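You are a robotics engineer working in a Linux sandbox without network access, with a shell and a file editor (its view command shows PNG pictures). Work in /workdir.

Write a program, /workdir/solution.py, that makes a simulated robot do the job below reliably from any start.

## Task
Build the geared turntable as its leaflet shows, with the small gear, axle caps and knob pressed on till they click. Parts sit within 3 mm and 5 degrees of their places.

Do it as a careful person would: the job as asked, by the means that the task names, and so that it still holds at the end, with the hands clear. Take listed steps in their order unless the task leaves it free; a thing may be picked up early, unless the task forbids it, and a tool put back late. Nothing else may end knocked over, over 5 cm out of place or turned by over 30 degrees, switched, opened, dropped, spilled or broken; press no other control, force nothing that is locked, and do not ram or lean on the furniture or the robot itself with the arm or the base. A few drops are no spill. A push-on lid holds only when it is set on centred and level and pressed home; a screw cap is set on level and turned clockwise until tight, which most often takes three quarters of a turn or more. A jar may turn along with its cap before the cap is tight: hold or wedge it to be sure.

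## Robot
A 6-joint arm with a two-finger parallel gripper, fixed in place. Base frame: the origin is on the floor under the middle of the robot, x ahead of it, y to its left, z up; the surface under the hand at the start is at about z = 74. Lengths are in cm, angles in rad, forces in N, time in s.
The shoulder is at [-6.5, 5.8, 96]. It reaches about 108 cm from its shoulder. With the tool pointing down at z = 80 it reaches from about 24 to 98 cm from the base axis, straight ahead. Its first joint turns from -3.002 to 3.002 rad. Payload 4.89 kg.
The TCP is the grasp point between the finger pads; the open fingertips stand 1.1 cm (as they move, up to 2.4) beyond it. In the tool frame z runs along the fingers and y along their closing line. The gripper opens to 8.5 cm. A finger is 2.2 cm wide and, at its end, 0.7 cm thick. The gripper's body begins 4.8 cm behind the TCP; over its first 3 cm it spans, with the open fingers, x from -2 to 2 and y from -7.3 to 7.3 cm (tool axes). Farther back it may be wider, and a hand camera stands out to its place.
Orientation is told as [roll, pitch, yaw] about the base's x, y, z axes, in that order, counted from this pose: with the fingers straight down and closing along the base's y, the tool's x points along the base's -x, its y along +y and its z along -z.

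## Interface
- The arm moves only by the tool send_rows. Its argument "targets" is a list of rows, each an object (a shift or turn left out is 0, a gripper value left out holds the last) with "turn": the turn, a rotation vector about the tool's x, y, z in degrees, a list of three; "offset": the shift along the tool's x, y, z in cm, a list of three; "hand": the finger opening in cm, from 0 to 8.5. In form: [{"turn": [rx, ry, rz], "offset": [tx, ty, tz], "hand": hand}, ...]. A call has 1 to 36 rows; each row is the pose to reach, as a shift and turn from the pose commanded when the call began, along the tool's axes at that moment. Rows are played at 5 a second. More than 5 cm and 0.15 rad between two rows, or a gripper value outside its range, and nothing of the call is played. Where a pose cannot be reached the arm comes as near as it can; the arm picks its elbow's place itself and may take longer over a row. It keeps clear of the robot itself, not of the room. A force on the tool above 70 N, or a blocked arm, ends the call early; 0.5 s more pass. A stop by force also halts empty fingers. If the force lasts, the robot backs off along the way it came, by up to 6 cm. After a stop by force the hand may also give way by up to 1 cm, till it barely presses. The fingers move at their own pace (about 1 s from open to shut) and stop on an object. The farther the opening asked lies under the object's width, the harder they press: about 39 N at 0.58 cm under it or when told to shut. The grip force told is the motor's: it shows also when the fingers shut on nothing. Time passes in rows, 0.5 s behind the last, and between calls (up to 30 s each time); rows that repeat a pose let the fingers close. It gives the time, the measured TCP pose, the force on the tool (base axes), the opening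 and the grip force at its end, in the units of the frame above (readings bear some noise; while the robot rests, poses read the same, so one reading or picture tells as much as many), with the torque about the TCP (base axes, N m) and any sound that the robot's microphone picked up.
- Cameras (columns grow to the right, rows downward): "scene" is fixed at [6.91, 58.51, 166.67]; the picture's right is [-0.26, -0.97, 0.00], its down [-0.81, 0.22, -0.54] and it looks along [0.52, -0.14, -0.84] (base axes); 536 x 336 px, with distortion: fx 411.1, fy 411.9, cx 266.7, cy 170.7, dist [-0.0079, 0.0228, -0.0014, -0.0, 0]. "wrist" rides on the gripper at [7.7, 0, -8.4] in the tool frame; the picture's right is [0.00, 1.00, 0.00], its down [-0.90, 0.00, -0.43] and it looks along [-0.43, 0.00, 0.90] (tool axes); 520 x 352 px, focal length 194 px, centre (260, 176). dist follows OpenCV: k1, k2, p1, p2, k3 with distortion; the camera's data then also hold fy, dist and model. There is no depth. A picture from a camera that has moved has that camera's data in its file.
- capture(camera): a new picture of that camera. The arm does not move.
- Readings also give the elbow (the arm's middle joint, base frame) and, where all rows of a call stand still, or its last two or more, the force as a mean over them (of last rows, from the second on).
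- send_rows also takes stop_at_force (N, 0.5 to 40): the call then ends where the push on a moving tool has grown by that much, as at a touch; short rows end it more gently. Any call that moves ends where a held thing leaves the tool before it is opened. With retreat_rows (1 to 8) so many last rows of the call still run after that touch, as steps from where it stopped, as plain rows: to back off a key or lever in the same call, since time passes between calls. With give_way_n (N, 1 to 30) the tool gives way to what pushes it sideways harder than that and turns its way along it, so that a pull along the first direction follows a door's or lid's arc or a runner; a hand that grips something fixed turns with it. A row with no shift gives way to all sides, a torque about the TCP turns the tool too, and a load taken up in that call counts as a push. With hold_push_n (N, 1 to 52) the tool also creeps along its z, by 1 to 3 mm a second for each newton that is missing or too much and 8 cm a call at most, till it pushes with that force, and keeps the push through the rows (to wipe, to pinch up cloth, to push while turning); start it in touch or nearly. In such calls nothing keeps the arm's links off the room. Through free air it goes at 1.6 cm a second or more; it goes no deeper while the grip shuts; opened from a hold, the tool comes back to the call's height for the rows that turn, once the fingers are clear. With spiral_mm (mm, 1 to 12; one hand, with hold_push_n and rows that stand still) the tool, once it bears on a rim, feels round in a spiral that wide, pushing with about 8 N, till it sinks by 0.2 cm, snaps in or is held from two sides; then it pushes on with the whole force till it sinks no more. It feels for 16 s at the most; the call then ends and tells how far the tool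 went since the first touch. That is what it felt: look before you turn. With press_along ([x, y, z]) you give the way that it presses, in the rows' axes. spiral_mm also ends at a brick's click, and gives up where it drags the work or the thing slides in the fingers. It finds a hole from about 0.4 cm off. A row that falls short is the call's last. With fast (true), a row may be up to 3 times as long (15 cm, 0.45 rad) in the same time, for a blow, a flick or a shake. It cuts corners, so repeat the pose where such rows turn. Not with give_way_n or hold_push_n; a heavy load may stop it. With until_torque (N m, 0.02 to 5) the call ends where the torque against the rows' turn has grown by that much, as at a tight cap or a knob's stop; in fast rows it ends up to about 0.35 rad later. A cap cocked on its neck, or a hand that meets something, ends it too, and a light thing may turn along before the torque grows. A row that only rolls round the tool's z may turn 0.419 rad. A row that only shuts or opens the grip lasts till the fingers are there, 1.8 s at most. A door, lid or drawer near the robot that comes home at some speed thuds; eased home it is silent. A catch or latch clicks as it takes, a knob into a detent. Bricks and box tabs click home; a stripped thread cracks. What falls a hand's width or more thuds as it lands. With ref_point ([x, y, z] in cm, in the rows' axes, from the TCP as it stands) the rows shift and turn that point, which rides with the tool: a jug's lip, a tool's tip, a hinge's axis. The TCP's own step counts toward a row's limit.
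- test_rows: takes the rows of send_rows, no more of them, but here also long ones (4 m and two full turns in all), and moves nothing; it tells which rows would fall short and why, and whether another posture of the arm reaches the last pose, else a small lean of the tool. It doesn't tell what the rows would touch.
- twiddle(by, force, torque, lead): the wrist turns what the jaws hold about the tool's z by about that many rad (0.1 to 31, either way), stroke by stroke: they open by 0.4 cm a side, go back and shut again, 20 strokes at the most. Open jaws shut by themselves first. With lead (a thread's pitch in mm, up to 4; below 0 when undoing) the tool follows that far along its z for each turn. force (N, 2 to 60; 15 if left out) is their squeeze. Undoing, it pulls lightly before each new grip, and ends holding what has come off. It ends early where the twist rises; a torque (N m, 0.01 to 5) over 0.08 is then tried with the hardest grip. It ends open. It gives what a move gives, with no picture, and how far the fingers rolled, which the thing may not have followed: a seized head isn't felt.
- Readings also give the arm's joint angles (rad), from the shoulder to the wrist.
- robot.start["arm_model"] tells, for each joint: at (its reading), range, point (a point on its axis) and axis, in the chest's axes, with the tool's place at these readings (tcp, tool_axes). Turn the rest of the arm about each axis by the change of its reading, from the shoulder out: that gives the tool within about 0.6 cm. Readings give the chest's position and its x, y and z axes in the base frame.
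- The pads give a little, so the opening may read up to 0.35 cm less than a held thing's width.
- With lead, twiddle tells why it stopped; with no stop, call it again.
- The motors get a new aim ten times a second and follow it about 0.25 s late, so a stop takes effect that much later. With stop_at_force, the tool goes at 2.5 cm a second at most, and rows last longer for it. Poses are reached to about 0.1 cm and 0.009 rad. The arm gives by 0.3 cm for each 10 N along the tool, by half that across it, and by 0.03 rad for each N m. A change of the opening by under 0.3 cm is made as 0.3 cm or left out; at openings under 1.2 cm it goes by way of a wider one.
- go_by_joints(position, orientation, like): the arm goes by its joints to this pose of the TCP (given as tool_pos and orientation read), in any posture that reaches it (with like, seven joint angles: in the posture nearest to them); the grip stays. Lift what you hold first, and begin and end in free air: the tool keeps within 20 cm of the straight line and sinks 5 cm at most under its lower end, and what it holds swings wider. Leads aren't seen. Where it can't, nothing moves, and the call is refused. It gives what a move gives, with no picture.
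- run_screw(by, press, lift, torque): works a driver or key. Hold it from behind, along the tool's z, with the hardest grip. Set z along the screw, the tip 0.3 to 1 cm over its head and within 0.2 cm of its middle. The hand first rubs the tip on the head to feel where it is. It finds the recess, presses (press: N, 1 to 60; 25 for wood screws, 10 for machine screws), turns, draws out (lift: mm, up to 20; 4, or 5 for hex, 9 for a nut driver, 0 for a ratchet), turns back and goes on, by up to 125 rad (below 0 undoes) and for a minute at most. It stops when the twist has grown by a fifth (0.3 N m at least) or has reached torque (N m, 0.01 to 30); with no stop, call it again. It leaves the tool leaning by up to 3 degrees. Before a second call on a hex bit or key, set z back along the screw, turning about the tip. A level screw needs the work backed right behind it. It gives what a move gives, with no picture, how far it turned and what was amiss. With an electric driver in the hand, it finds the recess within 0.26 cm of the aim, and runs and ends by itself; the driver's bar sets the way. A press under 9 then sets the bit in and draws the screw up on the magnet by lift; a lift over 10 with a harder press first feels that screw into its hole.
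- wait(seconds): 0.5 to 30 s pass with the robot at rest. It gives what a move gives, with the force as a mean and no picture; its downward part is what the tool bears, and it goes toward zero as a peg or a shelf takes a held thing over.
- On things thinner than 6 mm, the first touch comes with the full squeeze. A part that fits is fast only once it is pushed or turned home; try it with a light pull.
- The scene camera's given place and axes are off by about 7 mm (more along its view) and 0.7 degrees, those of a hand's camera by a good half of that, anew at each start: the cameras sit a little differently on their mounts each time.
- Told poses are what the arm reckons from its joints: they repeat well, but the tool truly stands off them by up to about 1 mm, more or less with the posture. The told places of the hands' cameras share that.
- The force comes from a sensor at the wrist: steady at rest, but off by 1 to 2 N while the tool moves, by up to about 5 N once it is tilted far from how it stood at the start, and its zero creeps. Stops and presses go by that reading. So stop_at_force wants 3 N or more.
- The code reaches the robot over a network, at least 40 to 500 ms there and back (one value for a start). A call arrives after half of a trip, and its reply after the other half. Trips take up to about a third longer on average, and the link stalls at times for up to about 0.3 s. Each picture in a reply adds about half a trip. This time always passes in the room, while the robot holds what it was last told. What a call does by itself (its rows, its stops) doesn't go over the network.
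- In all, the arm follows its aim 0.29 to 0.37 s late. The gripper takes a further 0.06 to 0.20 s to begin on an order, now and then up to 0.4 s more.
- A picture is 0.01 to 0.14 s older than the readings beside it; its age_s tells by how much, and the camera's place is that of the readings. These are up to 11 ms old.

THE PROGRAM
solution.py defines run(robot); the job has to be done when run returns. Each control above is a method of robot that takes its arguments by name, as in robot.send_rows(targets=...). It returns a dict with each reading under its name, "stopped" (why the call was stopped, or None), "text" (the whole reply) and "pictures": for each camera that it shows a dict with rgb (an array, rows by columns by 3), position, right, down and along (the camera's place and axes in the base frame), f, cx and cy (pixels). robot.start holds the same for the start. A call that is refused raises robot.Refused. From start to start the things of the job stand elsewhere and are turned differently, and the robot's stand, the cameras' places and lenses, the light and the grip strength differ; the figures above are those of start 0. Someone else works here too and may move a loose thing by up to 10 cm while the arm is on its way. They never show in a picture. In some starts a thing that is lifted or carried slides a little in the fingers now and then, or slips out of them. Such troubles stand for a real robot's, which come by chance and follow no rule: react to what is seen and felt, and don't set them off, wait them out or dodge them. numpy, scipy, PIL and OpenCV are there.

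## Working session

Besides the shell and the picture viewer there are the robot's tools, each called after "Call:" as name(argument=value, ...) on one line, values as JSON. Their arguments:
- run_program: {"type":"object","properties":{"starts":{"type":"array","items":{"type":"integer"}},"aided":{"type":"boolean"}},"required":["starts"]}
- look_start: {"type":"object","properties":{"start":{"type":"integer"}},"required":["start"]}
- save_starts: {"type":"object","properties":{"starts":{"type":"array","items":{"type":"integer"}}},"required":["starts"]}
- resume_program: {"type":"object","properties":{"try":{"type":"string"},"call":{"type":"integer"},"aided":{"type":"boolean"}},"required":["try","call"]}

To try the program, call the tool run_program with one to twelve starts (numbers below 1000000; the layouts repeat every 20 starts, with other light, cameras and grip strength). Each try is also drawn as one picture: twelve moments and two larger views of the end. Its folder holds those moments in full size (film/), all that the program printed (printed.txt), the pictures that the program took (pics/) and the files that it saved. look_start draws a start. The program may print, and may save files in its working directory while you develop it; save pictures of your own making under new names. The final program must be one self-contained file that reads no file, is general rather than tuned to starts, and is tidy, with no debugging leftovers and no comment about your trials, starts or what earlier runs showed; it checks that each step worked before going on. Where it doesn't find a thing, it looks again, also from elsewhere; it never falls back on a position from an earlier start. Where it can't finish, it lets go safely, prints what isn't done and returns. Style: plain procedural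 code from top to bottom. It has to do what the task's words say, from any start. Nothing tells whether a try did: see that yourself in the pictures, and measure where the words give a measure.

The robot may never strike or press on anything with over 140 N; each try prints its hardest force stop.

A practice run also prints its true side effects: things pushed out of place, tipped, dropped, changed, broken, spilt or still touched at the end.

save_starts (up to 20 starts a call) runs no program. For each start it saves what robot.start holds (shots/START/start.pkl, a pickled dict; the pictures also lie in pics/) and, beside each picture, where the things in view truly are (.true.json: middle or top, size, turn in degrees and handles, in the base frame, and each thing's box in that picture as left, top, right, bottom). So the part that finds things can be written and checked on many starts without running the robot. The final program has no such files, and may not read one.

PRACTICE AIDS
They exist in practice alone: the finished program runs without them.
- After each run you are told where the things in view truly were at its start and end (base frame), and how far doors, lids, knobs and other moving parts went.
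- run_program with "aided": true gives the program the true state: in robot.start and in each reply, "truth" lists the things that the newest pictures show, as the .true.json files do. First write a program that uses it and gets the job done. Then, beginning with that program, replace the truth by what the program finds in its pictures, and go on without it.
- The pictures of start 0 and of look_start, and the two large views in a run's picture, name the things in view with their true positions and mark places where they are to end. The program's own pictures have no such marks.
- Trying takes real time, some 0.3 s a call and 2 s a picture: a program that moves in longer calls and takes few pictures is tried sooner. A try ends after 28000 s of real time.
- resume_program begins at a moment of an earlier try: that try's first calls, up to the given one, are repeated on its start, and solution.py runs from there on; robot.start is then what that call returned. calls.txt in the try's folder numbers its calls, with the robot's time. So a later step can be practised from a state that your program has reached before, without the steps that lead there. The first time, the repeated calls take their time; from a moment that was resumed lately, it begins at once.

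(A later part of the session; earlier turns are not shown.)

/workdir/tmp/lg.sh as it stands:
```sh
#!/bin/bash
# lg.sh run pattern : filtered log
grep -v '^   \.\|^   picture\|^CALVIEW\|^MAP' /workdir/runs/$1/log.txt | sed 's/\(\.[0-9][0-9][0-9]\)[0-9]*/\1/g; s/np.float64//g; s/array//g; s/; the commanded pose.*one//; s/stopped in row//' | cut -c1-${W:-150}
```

Call:
run_program(starts=[1038,1020,1033,1059,1031,1044,1049,1019,1009,1014], aided=true)

```text
start 1038: the program ran to its end; ended at 930 s after 458 calls; force stops 0; side effects: none; picture: runs/030_start1038/film.png
truly, at the start (base frame, cm): turntable base middle [56.4, 9.3, 76.8], turned -82.0 degrees; battery middle [72.6, 37.5, 76.0], turned 97.0 degrees; axle bearing middle [39.3, 29.6, 74.3], turned -102.0 degrees; planet gear middle [73.1, 22.1, 74.5], turned -47.0 degrees; axle bearing middle [65.5, 40.0, 74.3], turned 65.0 degrees; planet gear middle [48.0, 65.3, 74.5], turned 155.0 degrees; axle bearing middle [68.6, 58.7, 74.3], turned 70.0 degrees; planet gear middle [39.8, 56.8, 74.5], turned 137.0 degrees; ring gear middle [82.7, -2.0, 75.5], turned -4.0 degrees; platter middle [87.9, 27.6, 75.3], turned 33.0 degrees; model rocket middle [50.8, 55.3, 78.2], turned 164.0 degrees; axle cap middle [31.0, 36.6, 74.5], turned -141.0 degrees; axle cap middle [35.6, 37.4, 74.5], turned 105.0 degrees; axle cap middle [57.9, 60.7, 74.5], turned 143.0 degrees; small gear middle [25.0, 42.6, 75.0], turned -84.0 degrees; speed knob middle [65.9, 22.5, 74.9], turned 47.0 degrees
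truly, at the end (base frame, cm): turntable base middle [56.2, 9.3, 76.8], turned -83.0 degrees; battery middle [60.6, 1.4, 78.0], turned 97.0 degrees; ring gear middle [55.8, 12.7, 79.1], turned 11.0 degrees; platter middle [55.9, 12.7, 81.3], turned 29.0 degrees; model rocket middle [55.8, 12.7, 85.4], turned 127.0 degrees; speed knob middle [52.7, 0.5, 78.7], turned -24.0 degrees
sun: it slid between the fingers
bearing: it does not stand where it was seen
planet: it slipped out of the fingers
cap: it slid between the fingers
The turntable is built.

start 1020: the program ran to its end; ended at 885 s after 394 calls; force stops 0; side effects: none; picture: runs/030_start1020/film.png
truly, at the start (base frame, cm): turntable base middle [62.7, 40.0, 76.8], turned -42.0 degrees; battery middle [50.8, 27.8, 76.0], turned -162.0 degrees; axle bearing middle [36.4, 58.2, 74.3], turned -94.0 degrees; planet gear middle [63.7, 69.5, 74.5], turned -37.0 degrees; axle bearing middle [55.6, 56.3, 74.3], turned 27.0 degrees; planet gear middle [45.0, 66.2, 74.5], turned -72.0 degrees; axle bearing middle [50.6, 75.1, 74.3], turned -136.0 degrees; planet gear middle [41.3, 43.2, 74.5], turned 168.0 degrees; ring gear middle [90.1, 11.0, 75.5], turned -103.0 degrees; platter middle [79.9, 48.7, 75.3], turned -48.0 degrees; model rocket middle [93.3, 39.5, 78.2], turned -84.0 degrees; axle cap middle [67.8, 63.2, 74.5], turned -83.0 degrees; axle cap middle [39.0, 35.7, 74.5], turned -139.0 degrees; axle cap middle [40.4, 62.1, 74.5], turned -103.0 degrees; small gear middle [30.6, 47.2, 75.0], turned 75.0 degrees; speed knob middle [62.5, 21.9, 74.9], turned -42.0 degrees
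truly, at the end (base frame, cm): turntable base middle [62.6, 39.5, 76.8], turned -42.0 degrees; battery middle [71.1, 36.5, 78.0], turned -131.0 degrees; ring gear middle [60.2, 41.8, 79.1], turned -76.0 degrees; platter middle [60.2, 41.9, 81.3], turned -41.0 degrees; model rocket middle [60.2, 41.8, 85.4], turned -69.0 degrees; speed knob middle [65.8, 30.6, 78.7], turned -34.0 degrees; turntable leaflet middle [89.3, 67.7, 87.3], turned -47.0 degrees
The turntable is built.

start 1033: the program ran to its end; ended at 808 s after 407 calls; force stops 0; side effects: none; picture: runs/030_start1033/film.png
truly, at the start (base frame, cm): turntable base middle [59.3, -7.4, 76.8], turned 148.0 degrees; battery middle [77.8, -9.4, 76.0], turned 110.0 degrees; axle bearing middle [74.7, 22.3, 74.3], turned 114.0 degrees; planet gear middle [57.0, 15.3, 74.5], turned 106.0 degrees; axle bearing middle [72.0, 17.3, 74.3], turned -19.0 degrees; planet gear middle [94.5, -4.5, 74.5], turned 166.0 degrees; axle bearing middle [88.3, 27.4, 74.3], turned -29.0 degrees; planet gear middle [86.9, 10.4, 74.5], turned 43.0 degrees; ring gear middle [66.5, -39.8, 75.5], turned 17.0 degrees; platter middle [88.5, -25.9, 75.3], turned -101.0 degrees; model rocket middle [75.7, 11.1, 78.2], turned -145.0 degrees; axle cap middle [67.6, 12.5, 74.5], turned -145.0 degrees; axle cap middle [95.9, 14.8, 74.5], turned 92.0 degrees; small gear middle [80.3, -0.1, 75.0], turned -124.0 degrees; speed knob middle [76.5, -18.2, 74.9], turned 64.0 degrees
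truly, at the end (base frame, cm): turntable base middle [60.7, -13.0, 76.8], turned 142.0 degrees; battery middle [52.1, -10.7, 78.0], turned 52.0 degrees; ring gear middle [63.6, -15.2, 79.1], turned 35.0 degrees; platter middle [63.6, -15.2, 81.3], turned -99.0 degrees; model rocket middle [63.6, -15.2, 85.4], turned -168.0 degrees; speed knob middle [57.0, -4.3, 78.7], turned 72.0 degrees
base: it is not where it was
bearing: it slid between the fingers
The turntable is built.

start 1059: the program ran to its end; ended at 757 s after 383 calls; force stops 0; side effects: none; picture: runs/030_start1059/film.png
truly, at the start (base frame, cm): turntable base middle [56.5, 23.8, 76.8], turned 52.0 degrees; battery middle [75.2, 21.6, 76.0], turned 12.0 degrees; axle bearing middle [32.4, 60.1, 74.3], turned 159.0 degrees; planet gear middle [42.1, 54.0, 74.5], turned 34.0 degrees; axle bearing middle [55.8, 42.9, 74.3], turned -104.0 degrees; planet gear middle [65.4, 47.9, 74.5], turned 131.0 degrees; axle bearing middle [45.0, 41.8, 74.3], turned -176.0 degrees; planet gear middle [63.0, 57.2, 74.5], turned 87.0 degrees; ring gear middle [95.7, 27.6, 75.5], turned 89.0 degrees; platter middle [81.1, 42.3, 75.3], turned -52.0 degrees; model rocket middle [39.4, 35.0, 78.2], turned -61.0 degrees; axle cap middle [52.5, 73.5, 74.5], turned -121.0 degrees; axle cap middle [40.2, 47.4, 74.5], turned -87.0 degrees; axle cap middle [34.8, 72.6, 74.5], turned -134.0 degrees; small gear middle [23.2, 35.4, 75.0], turned -106.0 degrees; speed knob middle [44.9, 29.7, 74.9], turned 30.0 degrees
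truly, at the end (base frame, cm): turntable base middle [56.3, 23.8, 76.8], turned 51.0 degrees; battery middle [58.9, 32.4, 78.0], turned 51.0 degrees; ring gear middle [54.1, 21.0, 79.1], turned 39.0 degrees; platter middle [54.2, 21.0, 81.3], turned -58.0 degrees; model rocket middle [54.2, 21.0, 85.4], turned -83.0 degrees; speed knob middle [65.1, 27.4, 78.7], turned 46.0 degrees
bearing: it was hemmed in
The turntable is built.

start 1031: the program ran to its end; ended at 818 s after 383 calls; force stops 0; side effects: none; picture: runs/030_start1031/film.png
truly, at the start (base frame, cm): turntable base middle [62.9, 22.6, 76.8], turned -136.0 degrees; battery middle [63.7, 5.1, 76.0], turned -52.0 degrees; axle bearing middle [55.4, 59.7, 74.3], turned -48.0 degrees; planet gear middle [39.7, 37.9, 74.5], turned -179.0 degrees; axle bearing middle [60.5, 43.9, 74.3], turned -21.0 degrees; planet gear middle [51.6, 48.6, 74.5], turned 161.0 degrees; axle bearing middle [48.3, 32.3, 74.3], turned -36.0 degrees; planet gear middle [28.4, 56.7, 74.5], turned 55.0 degrees; ring gear middle [93.0, 14.6, 75.5], turned -128.0 degrees; platter middle [84.6, 36.3, 75.3], turned -50.0 degrees; model rocket middle [70.1, 44.3, 78.2], turned -23.0 degrees; axle cap middle [61.8, 39.4, 74.5], turned 45.0 degrees; axle cap middle [49.5, 57.0, 74.5], turned -50.0 degrees; axle cap middle [51.3, 64.3, 74.5], turned 16.0 degrees; small gear middle [36.3, 64.9, 75.0], turned 18.0 degrees; speed knob middle [52.7, 30.9, 74.9], turned -137.0 degrees
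truly, at the end (base frame, cm): turntable base middle [62.8, 22.5, 76.8], turned -136.0 degrees; battery middle [59.2, 14.3, 78.0], turned -45.0 degrees; ring gear middle [65.4, 24.9, 79.1], turned -89.0 degrees; platter middle [65.5, 25.0, 81.3], turned -52.0 degrees; model rocket middle [65.4, 25.0, 85.4], turned -35.0 degrees; speed knob middle [53.6, 20.1, 78.7], turned -119.0 degrees
ring: it slid between the fingers
The turntable is built.

start 1044: the program ran to its end; ended at 769 s after 394 calls; force stops 0; side effects: none; picture: runs/030_start1044/film.png
truly, at the start (base frame, cm): turntable base middle [60.0, 27.1, 76.8], turned -91.0 degrees; battery middle [74.6, 0.6, 76.0], turned -51.0 degrees; axle bearing middle [51.4, 11.6, 74.3], turned 91.0 degrees; planet gear middle [68.8, 59.4, 74.5], turned -78.0 degrees; axle bearing middle [86.6, 43.9, 74.3], turned -31.0 degrees; planet gear middle [75.4, 37.3, 74.5], turned -159.0 degrees; axle bearing middle [61.1, 44.8, 74.3], turned 87.0 degrees; planet gear middle [57.8, 50.5, 74.5], turned 95.0 degrees; ring gear middle [50.9, -15.0, 75.5], turned -149.0 degrees; platter middle [78.8, 18.4, 75.3], turned -103.0 degrees; model rocket middle [44.4, 52.6, 78.2], turned -52.0 degrees; axle cap middle [80.9, 60.4, 74.5], turned -32.0 degrees; axle cap middle [64.5, 51.7, 74.5], turned 20.0 degrees; axle cap middle [37.9, 56.4, 74.5], turned 68.0 degrees; small gear middle [69.7, 47.3, 75.0], turned -67.0 degrees; speed knob middle [64.6, 10.3, 74.9], turned 44.0 degrees
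truly, at the end (base frame, cm): turntable base middle [60.0, 27.0, 76.8], turned -91.0 degrees; battery middle [63.3, 18.8, 78.0], turned -91.0 degrees; ring gear middle [60.1, 30.6, 79.1], turned -110.0 degrees; platter middle [60.2, 30.6, 81.3], turned -88.0 degrees; model rocket middle [60.2, 30.5, 85.4], turned -76.0 degrees; speed knob middle [55.3, 18.8, 78.7], turned 55.0 degrees; turntable leaflet middle [102.9, 36.2, 87.3], turned -99.0 degrees
The turntable is built.

start 1049: the program ran to its end; ended at 786 s after 376 calls; force stops 0; side effects: none; picture: runs/030_start1049/film.png
truly, at the start (base frame, cm): turntable base middle [59.7, 30.3, 76.8], turned -48.0 degrees; battery middle [69.6, 17.7, 76.0], turned -6.0 degrees; axle bearing middle [47.2, 67.6, 74.3], turned 148.0 degrees; planet gear middle [41.0, 35.8, 74.5], turned 11.0 degrees; axle bearing middle [28.9, 57.5, 74.3], turned -101.0 degrees; planet gear middle [48.9, 55.1, 74.5], turned -115.0 degrees; axle bearing middle [51.7, 45.9, 74.3], turned -132.0 degrees; planet gear middle [38.1, 51.8, 74.5], turned 64.0 degrees; ring gear middle [99.1, 16.9, 75.5], turned 46.0 degrees; platter middle [83.5, 34.2, 75.3], turned -132.0 degrees; model rocket middle [79.0, 14.0, 78.2], turned -66.0 degrees; axle cap middle [42.2, 44.7, 74.5], turned -102.0 degrees; axle cap middle [24.5, 43.9, 74.5], turned -79.0 degrees; axle cap middle [28.9, 38.1, 74.5], turned 53.0 degrees; small gear middle [46.8, 24.5, 75.0], turned -8.0 degrees; speed knob middle [63.8, 11.7, 74.9], turned -34.0 degrees
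truly, at the end (base frame, cm): turntable base middle [59.6, 30.1, 76.8], turned -48.0 degrees; battery middle [67.7, 26.3, 78.0], turned 42.0 degrees; ring gear middle [57.2, 32.8, 79.1], turned 0.0 degrees; platter middle [57.3, 32.8, 81.3], turned -123.0 degrees; model rocket middle [57.3, 32.8, 85.4], turned -43.0 degrees; speed knob middle [61.8, 20.9, 78.7], turned -28.0 degrees; turntable leaflet middle [90.7, 56.6, 87.3], turned -40.0 degrees
knob: it does not stand where it was seen
The turntable is built.

start 1019: the program ran to its end; ended at 795 s after 395 calls; force stops 0; side effects: none; picture: runs/030_start1019/film.png
truly, at the start (base frame, cm): turntable base middle [56.5, 23.8, 76.8], turned 52.0 degrees; battery middle [75.2, 21.6, 76.0], turned 12.0 degrees; axle bearing middle [32.4, 60.1, 74.3], turned 159.0 degrees; planet gear middle [42.1, 54.0, 74.5], turned 34.0 degrees; axle bearing middle [55.8, 42.9, 74.3], turned -104.0 degrees; planet gear middle [65.4, 47.9, 74.5], turned 131.0 degrees; axle bearing middle [45.0, 41.8, 74.3], turned -176.0 degrees; planet gear middle [63.0, 57.2, 74.5], turned 87.0 degrees; ring gear middle [95.7, 27.6, 75.5], turned 89.0 degrees; platter middle [81.1, 42.3, 75.3], turned -52.0 degrees; model rocket middle [39.4, 35.0, 78.2], turned -61.0 degrees; axle cap middle [40.2, 47.4, 74.5], turned -87.0 degrees; axle cap middle [34.8, 72.6, 74.5], turned -134.0 degrees; small gear middle [23.2, 35.4, 75.0], turned -106.0 degrees; speed knob middle [44.9, 29.7, 74.9], turned 30.0 degrees
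truly, at the end (base frame, cm): turntable base middle [56.4, 23.8, 76.8], turned 52.0 degrees; battery middle [58.9, 32.3, 78.0], turned 52.0 degrees; ring gear middle [54.3, 21.0, 79.1], turned 40.0 degrees; platter middle [54.3, 21.1, 81.3], turned -57.0 degrees; model rocket middle [54.3, 21.1, 85.4], turned -84.0 degrees; speed knob middle [65.2, 27.4, 78.7], turned 47.0 degrees
knob: it slid between the fingers
knob: it slid between the fingers
The turntable is built.

start 1009: the program ran to its end; ended at 1053 s after 468 calls; force stops 0; side effects: none; picture: runs/030_start1009/film.png
truly, at the start (base frame, cm): turntable base middle [59.7, 30.3, 76.8], turned -48.0 degrees; battery middle [69.6, 17.7, 76.0], turned -6.0 degrees; axle bearing middle [47.2, 67.6, 74.3], turned 148.0 degrees; planet gear middle [41.0, 35.8, 74.5], turned 11.0 degrees; axle bearing middle [28.9, 57.5, 74.3], turned -101.0 degrees; planet gear middle [48.9, 55.1, 74.5], turned -115.0 degrees; axle bearing middle [51.7, 45.9, 74.3], turned -132.0 degrees; planet gear middle [38.1, 51.8, 74.5], turned 64.0 degrees; ring gear middle [99.1, 16.9, 75.5], turned 46.0 degrees; platter middle [83.5, 34.2, 75.3], turned -132.0 degrees; model rocket middle [79.0, 14.0, 78.2], turned -66.0 degrees; axle cap middle [42.2, 44.7, 74.5], turned -102.0 degrees; axle cap middle [24.4, 43.9, 74.5], turned -79.0 degrees; axle cap middle [28.9, 38.1, 74.5], turned 53.0 degrees; small gear middle [46.8, 24.5, 75.0], turned -8.0 degrees; speed knob middle [63.8, 11.7, 74.9], turned -34.0 degrees
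truly, at the end (base frame, cm): turntable base middle [59.8, 30.2, 76.8], turned -48.0 degrees; battery middle [67.9, 26.4, 78.0], turned 42.0 degrees; ring gear middle [57.4, 32.8, 79.1], turned 1.0 degrees; platter middle [57.4, 32.9, 81.3], turned -123.0 degrees; model rocket middle [57.4, 32.9, 85.4], turned -43.0 degrees; speed knob middle [61.9, 21.0, 78.7], turned -40.0 degrees; turntable leaflet middle [90.7, 56.6, 87.3], turned -40.0 degrees
sun: it slid between the fingers
cap: it slipped out of the fingers
The turntable is built.

start 1014: the program ran to its end; ended at 761 s after 385 calls; force stops 0; side effects: none; picture: runs/030_start1014/film.png
truly, at the start (base frame, cm): turntable base middle [52.7, 28.3, 76.8], turned -42.0 degrees; battery middle [66.5, 47.7, 76.0], turned 55.0 degrees; axle bearing middle [40.0, 62.2, 74.3], turned -74.0 degrees; planet gear middle [46.6, 69.4, 74.5], turned 164.0 degrees; axle bearing middle [19.4, 32.8, 74.3], turned -176.0 degrees; planet gear middle [53.6, 59.2, 74.5], turned 67.0 degrees; axle bearing middle [20.0, 61.8, 74.3], turned 140.0 degrees; planet gear middle [43.2, 50.8, 74.5], turned -121.0 degrees; ring gear middle [77.3, 8.1, 75.5], turned -138.0 degrees; platter middle [72.3, 36.7, 75.3], turned -54.0 degrees; model rocket middle [63.0, 54.6, 78.2], turned -175.0 degrees; axle cap middle [20.2, 38.9, 74.5], turned 83.0 degrees; axle cap middle [55.4, 45.4, 74.5], turned 4.0 degrees; axle cap middle [50.5, 47.8, 74.5], turned -115.0 degrees; small gear middle [34.1, 36.1, 75.0], turned 66.0 degrees; speed knob middle [86.5, 32.0, 74.9], turned -22.0 degrees
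truly, at the end (base frame, cm): turntable base middle [52.7, 28.3, 76.8], turned -42.0 degrees; battery middle [61.2, 25.3, 78.0], turned 48.0 degrees; ring gear middle [50.1, 30.6, 79.1], turned -113.0 degrees; platter middle [50.2, 30.7, 81.3], turned -46.0 degrees; model rocket middle [50.2, 30.7, 85.4], turned 176.0 degrees; speed knob middle [55.8, 19.3, 78.7], turned -9.0 degrees
platter: it slipped out of the fingers
The turntable is built.
```

```bash
cd /workdir && cp -r src tmp/src_v6; for d in runs/030_*; do echo $(basename $d) snaps $(grep '^   \.' $d/log.txt | grep -c snap) pops $(grep -c "pop" $d/log.txt) hint $(grep -m1 HINT $d/log.txt | awk '{print substr($NF,1,4)}') search $(grep "BASE SEARCH" $d/log.txt | awk '{printf "%s ", substr($NF,1,4)}') $(grep -h "PRESS\|ON TOP" $d/log.txt | awk '/ON TOP/{if(l)printf "%s ",l} /PRESS/{l=sprintf("%s/%.2f%s",$2,$3,($4=="snap"?"*":""))} END{print l}'); done; W=130 tmp/lg.sh 030_start1059 | grep -B7 -A8 "hemmed"; python tmp/stats.py 030 | cut -c1-330
```

```text
030_start1009 snaps 5 pops 0 hint 0.86 search 0.90 24/0.00* 33/-0.10* 33/-0.05 33/-0.06 33/-0.04 24/-0.12* 24/-0.12* 24/-0.10*
030_start1014 snaps 5 pops 0 hint 0.91 search 0.98 24/0.08* 42/-0.04* 33/0.06 24/0.02 24/0.03 24/-0.04* 15/-0.03* 24/-0.04*
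030_start1019 snaps 5 pops 0 hint 0.87 search 0.97 15/0.06* 33/-0.06* 33/-0.02 15/0.00 24/-0.01 15/-0.06 15/-0.05* 33/-0.10*
030_start1020 snaps 5 pops 0 hint 0.85 search 0.91 24/0.00* 42/-0.09* 33/-0.03 24/-0.04 24/-0.05 24/-0.13* 15/-0.09 15/-0.09*
030_start1031 snaps 5 pops 0 hint 0.90 search 0.95 24/0.03* 24/-0.04* 24/-0.01 24/0.02 33/-0.01 24/-0.07* 24/-0.06* 24/-0.06*
030_start1033 snaps 5 pops 0 hint 0.87 search 0.92 0.95 24/0.02* 33/-0.07* 33/-0.01 15/0.01 24/-0.02 15/-0.06* 24/-0.07* 24/-0.07*
030_start1038 snaps 5 pops 0 hint 0.87 search 0.93 24/0.02* 24/-0.08* 33/0.00 33/-0.02 24/-0.01 24/-0.11* 24/-0.08* 24/-0.11*
030_start1044 snaps 5 pops 0 hint 0.91 search 0.95 33/-0.02* 24/-0.14* 24/-0.06 24/-0.05 33/-0.07 33/-0.14* 33/-0.16* 24/-0.13*
030_start1049 snaps 5 pops 0 hint 0.93 search 0.97 24/0.05* 24/-0.02* 33/0.03 24/0.01 24/0.02 24/-0.06* 15/-0.03* 24/-0.06*
030_start1059 snaps 5 pops 0 hint 0.86 search 0.99 24/0.04* 33/-0.06* 24/0.03 24/-0.01 15/0.02 33/-0.07* 24/-0.06* 15/-0.05
 base [-0.034 -0.058 -0.    -0.   ] 0.971
 CHECK bearing [ 0.014 -0.003  0.     0.   ] 0.812
 TRUE [(([-0.04,  0.02]), 177.0, 1, (0.0), 78.1)]
SEEK bearing [55.813 42.892 74.     0.   ] [55.815 42.886 74.     0.   ] True 0.837
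TAKE bearing [55.815 42.886 74.     0.   ] yaw -0.039 lean 0.0 gap -0.380
DRAG bearing [55.815 42.886 74.35 ] [54.707 43.345 77.13 ] -0.089 [-0.924  0.383] 2.426 0.240
 touched [ 0.043 -0.005 -0.06 ]  13: the force on the tool changed by as much as was asked; the commanded pose now lies on the row
SETBACK bearing it was hemmed in
 base [ 0.001  0.009  0.009 -0.001] 0.979
DECK SEARCH bearing [60.235 21.388 77.6    0.904] 0.3
 base [-0.003 -0.008  0.022  0.001] 1.0
DECK SEARCH bearing [55.53  11.204 77.6    0.904] 0.275
STRAY bearing [52.967 44.027 74.35 ] [0. 0. 1.] 0.412 3
 TRUE [(([ 0.03, -0.03]), -104.0, 0, (-0.35), 74.3)]
 flat True [53.007 44.058 74.     0.   ] 0.75 [ 0. -0.  1.]
TAKE bearing [53.007 44.058 74.     0.   ] yaw 0.003 lean 0.0 gap 1.363
knob 13 seek q [0.82 0.93 1.  ] | near q [0.29 0.96 1.  ] | grip q [0.61 0.9  0.98] | width [2.32 2.35 2.4 ] | hand q [0.64 0.89 0.95] | hand d [0.01 0.03 0.25] | base q [0.88 0.97 1.  ] | lowered [0.18 1.09 1.19] | spiral [0.14 0.17 0.19] | snapF [15. 24. 33.] | snapz [-0.02  0.03  0.08] | check q [0.53 0.79 0.88] | check d [0.
battery 10 seek q [0.6  0.71 0.96] | near q [0.81 0.86 1.  ] | grip q [0.67 0.76 0.98] | width [3.   3.   3.01] | hand q [0.59 0.76 0.89] | hand d [0.01 0.03 0.06] | base q [0.91 0.99 1.  ] | lowered [-0.02  0.02  1.55] | check q [0.79 0.89 0.97] | check d [0.01 0.05 0.1 ] | spiral [-0.    0.02  0.03]
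sun 12 seek q [0.58 0.65 0.72] | near q [0.64 0.75 0.8 ] | grip q [0.65 0.71 0.83] | width [3.31 3.32 3.33] | hand q [0.41 0.71 0.8 ] | hand d [0.01 0.03 0.43] | base q [0.95 0.98 1.  ] | lowered [0.13 1.15 1.23] | spiral [0.11 0.12 0.13] | snapF [24. 33. 42.] | snapz [-0.14 -0.06 -0.02] | check q [0.71 0.74 0.78] | check d [0. 
bearing 33 seek q [0.47 0.69 0.93] | near q [0.49 0.88 1.  ] | grip q [0.42 0.92 1.  ] | width [2.11 2.16 2.21] | hand q [0.45 0.91 1.  ] | hand d [0.01 0.03 0.14] | base q [0.91 0.98 1.  ] | lowered [1.73 1.8  1.93] | spiral [1.6  1.7  1.86] | check q [0.61 0.8  0.89] | check d [0.   0.02 0.05]
planet 32 seek q [0.64 0.71 0.78] | near q [0.82 0.88 0.92] | grip q [0.8  0.87 0.9 ] | width [4.83 4.84 4.85] | hand q [0.76 0.83 0.91] | hand d [0.   0.03 0.05] | base q [0.91 0.98 1.  ] | lowered [-0.    0.04  1.03] | spiral [-0.35 -0.01  0.04] | check q [0.61 0.68 0.73] | check d [0.   0.04 0.07]
cap 34 seek q [0.46 0.98 1.  ] | near q [0.94 1.   1.  ] | grip q [0.69 0.91 0.97] | width [1.55 1.6  1.61] | hand q [0.13 0.88 1.  ] | hand d [0.   0.03 0.19] | base q [0.9  0.98 1.  ] | lowered [0.09 0.51 0.6 ] | spiral [-0.03  0.1   0.16] | snapF [15. 24. 33.] | snapz [-0.16 -0.07 -0.03] | check q [0.56 0.77 0.96] | check d [
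ring 11 seek q [0.69 0.8  0.98] | near q [0.66 0.77 0.85] | grip q [0.73 0.85 0.92] | width [0.84 0.88 0.89] | hand q [0.4  0.68 0.82] | hand d [0.01 0.02 0.35] | base q [0.84 0.86 0.9 ] | lowered [-0.01  0.01  1.15] | spiral [-0.04 -0.04 -0.04] | check q [0.53 0.62 0.73] | check d [0.04 0.09 0.22]
platter 11 seek q [0.97 0.97 0.99] | near q [0.98 0.99 1.  ] | grip q [0.99 1.   1.  ] | width [4.25 4.37 4.41] | hand q [0.86 0.96 1.  ] | hand d [0.   0.02 0.03] | base q [0.74 0.89 0.93] | lowered [-0.03  0.01  0.03] | check q [0.96 0.99 0.99] | check d [0.03 0.07 0.11]
rocket 11 seek q [0.88 0.95 1.  ] | near q [0.84 0.95 1.  ] | grip q [0.77 0.94 1.  ] | width [2.37 2.4  2.45] | hand q [0.56 0.68 0.83] | hand d [0.01 0.04 0.11] | base q [0.96 0.99 1.  ] | lowered [-0.18  0.    0.03] | check q [0.63 0.78 0.92] | check d [0.   0.02 0.07]
```

```bash
cd /workdir && ./mk.sh final && python tmp/lint.py; grep -n -i "dbg\|log_" solution.py; wc solution.py; awk 'length>112' solution.py | head; cat mk.sh
```

```text
unused top set()
   no doc: circle
   no doc: polygon
   no doc: square
   no doc: plainly_upright
   no doc: set_hand
   no doc: height_over_seat
   no doc: run
lines 1642 >120 0 >110 1 >100 56
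 1641  9667 75897 solution.py
#!/bin/bash
# mk.sh [extra files]: build solution.py; "final" strips the lines marked #DBG
cd /workdir
if [ "$1" = final ]; then cat src/[0-9]_*.py | grep -v '#DBG' > solution.py
else cat src/[0-9]_*.py "$@" > solution.py; fi
python -m py_compile solution.py
```

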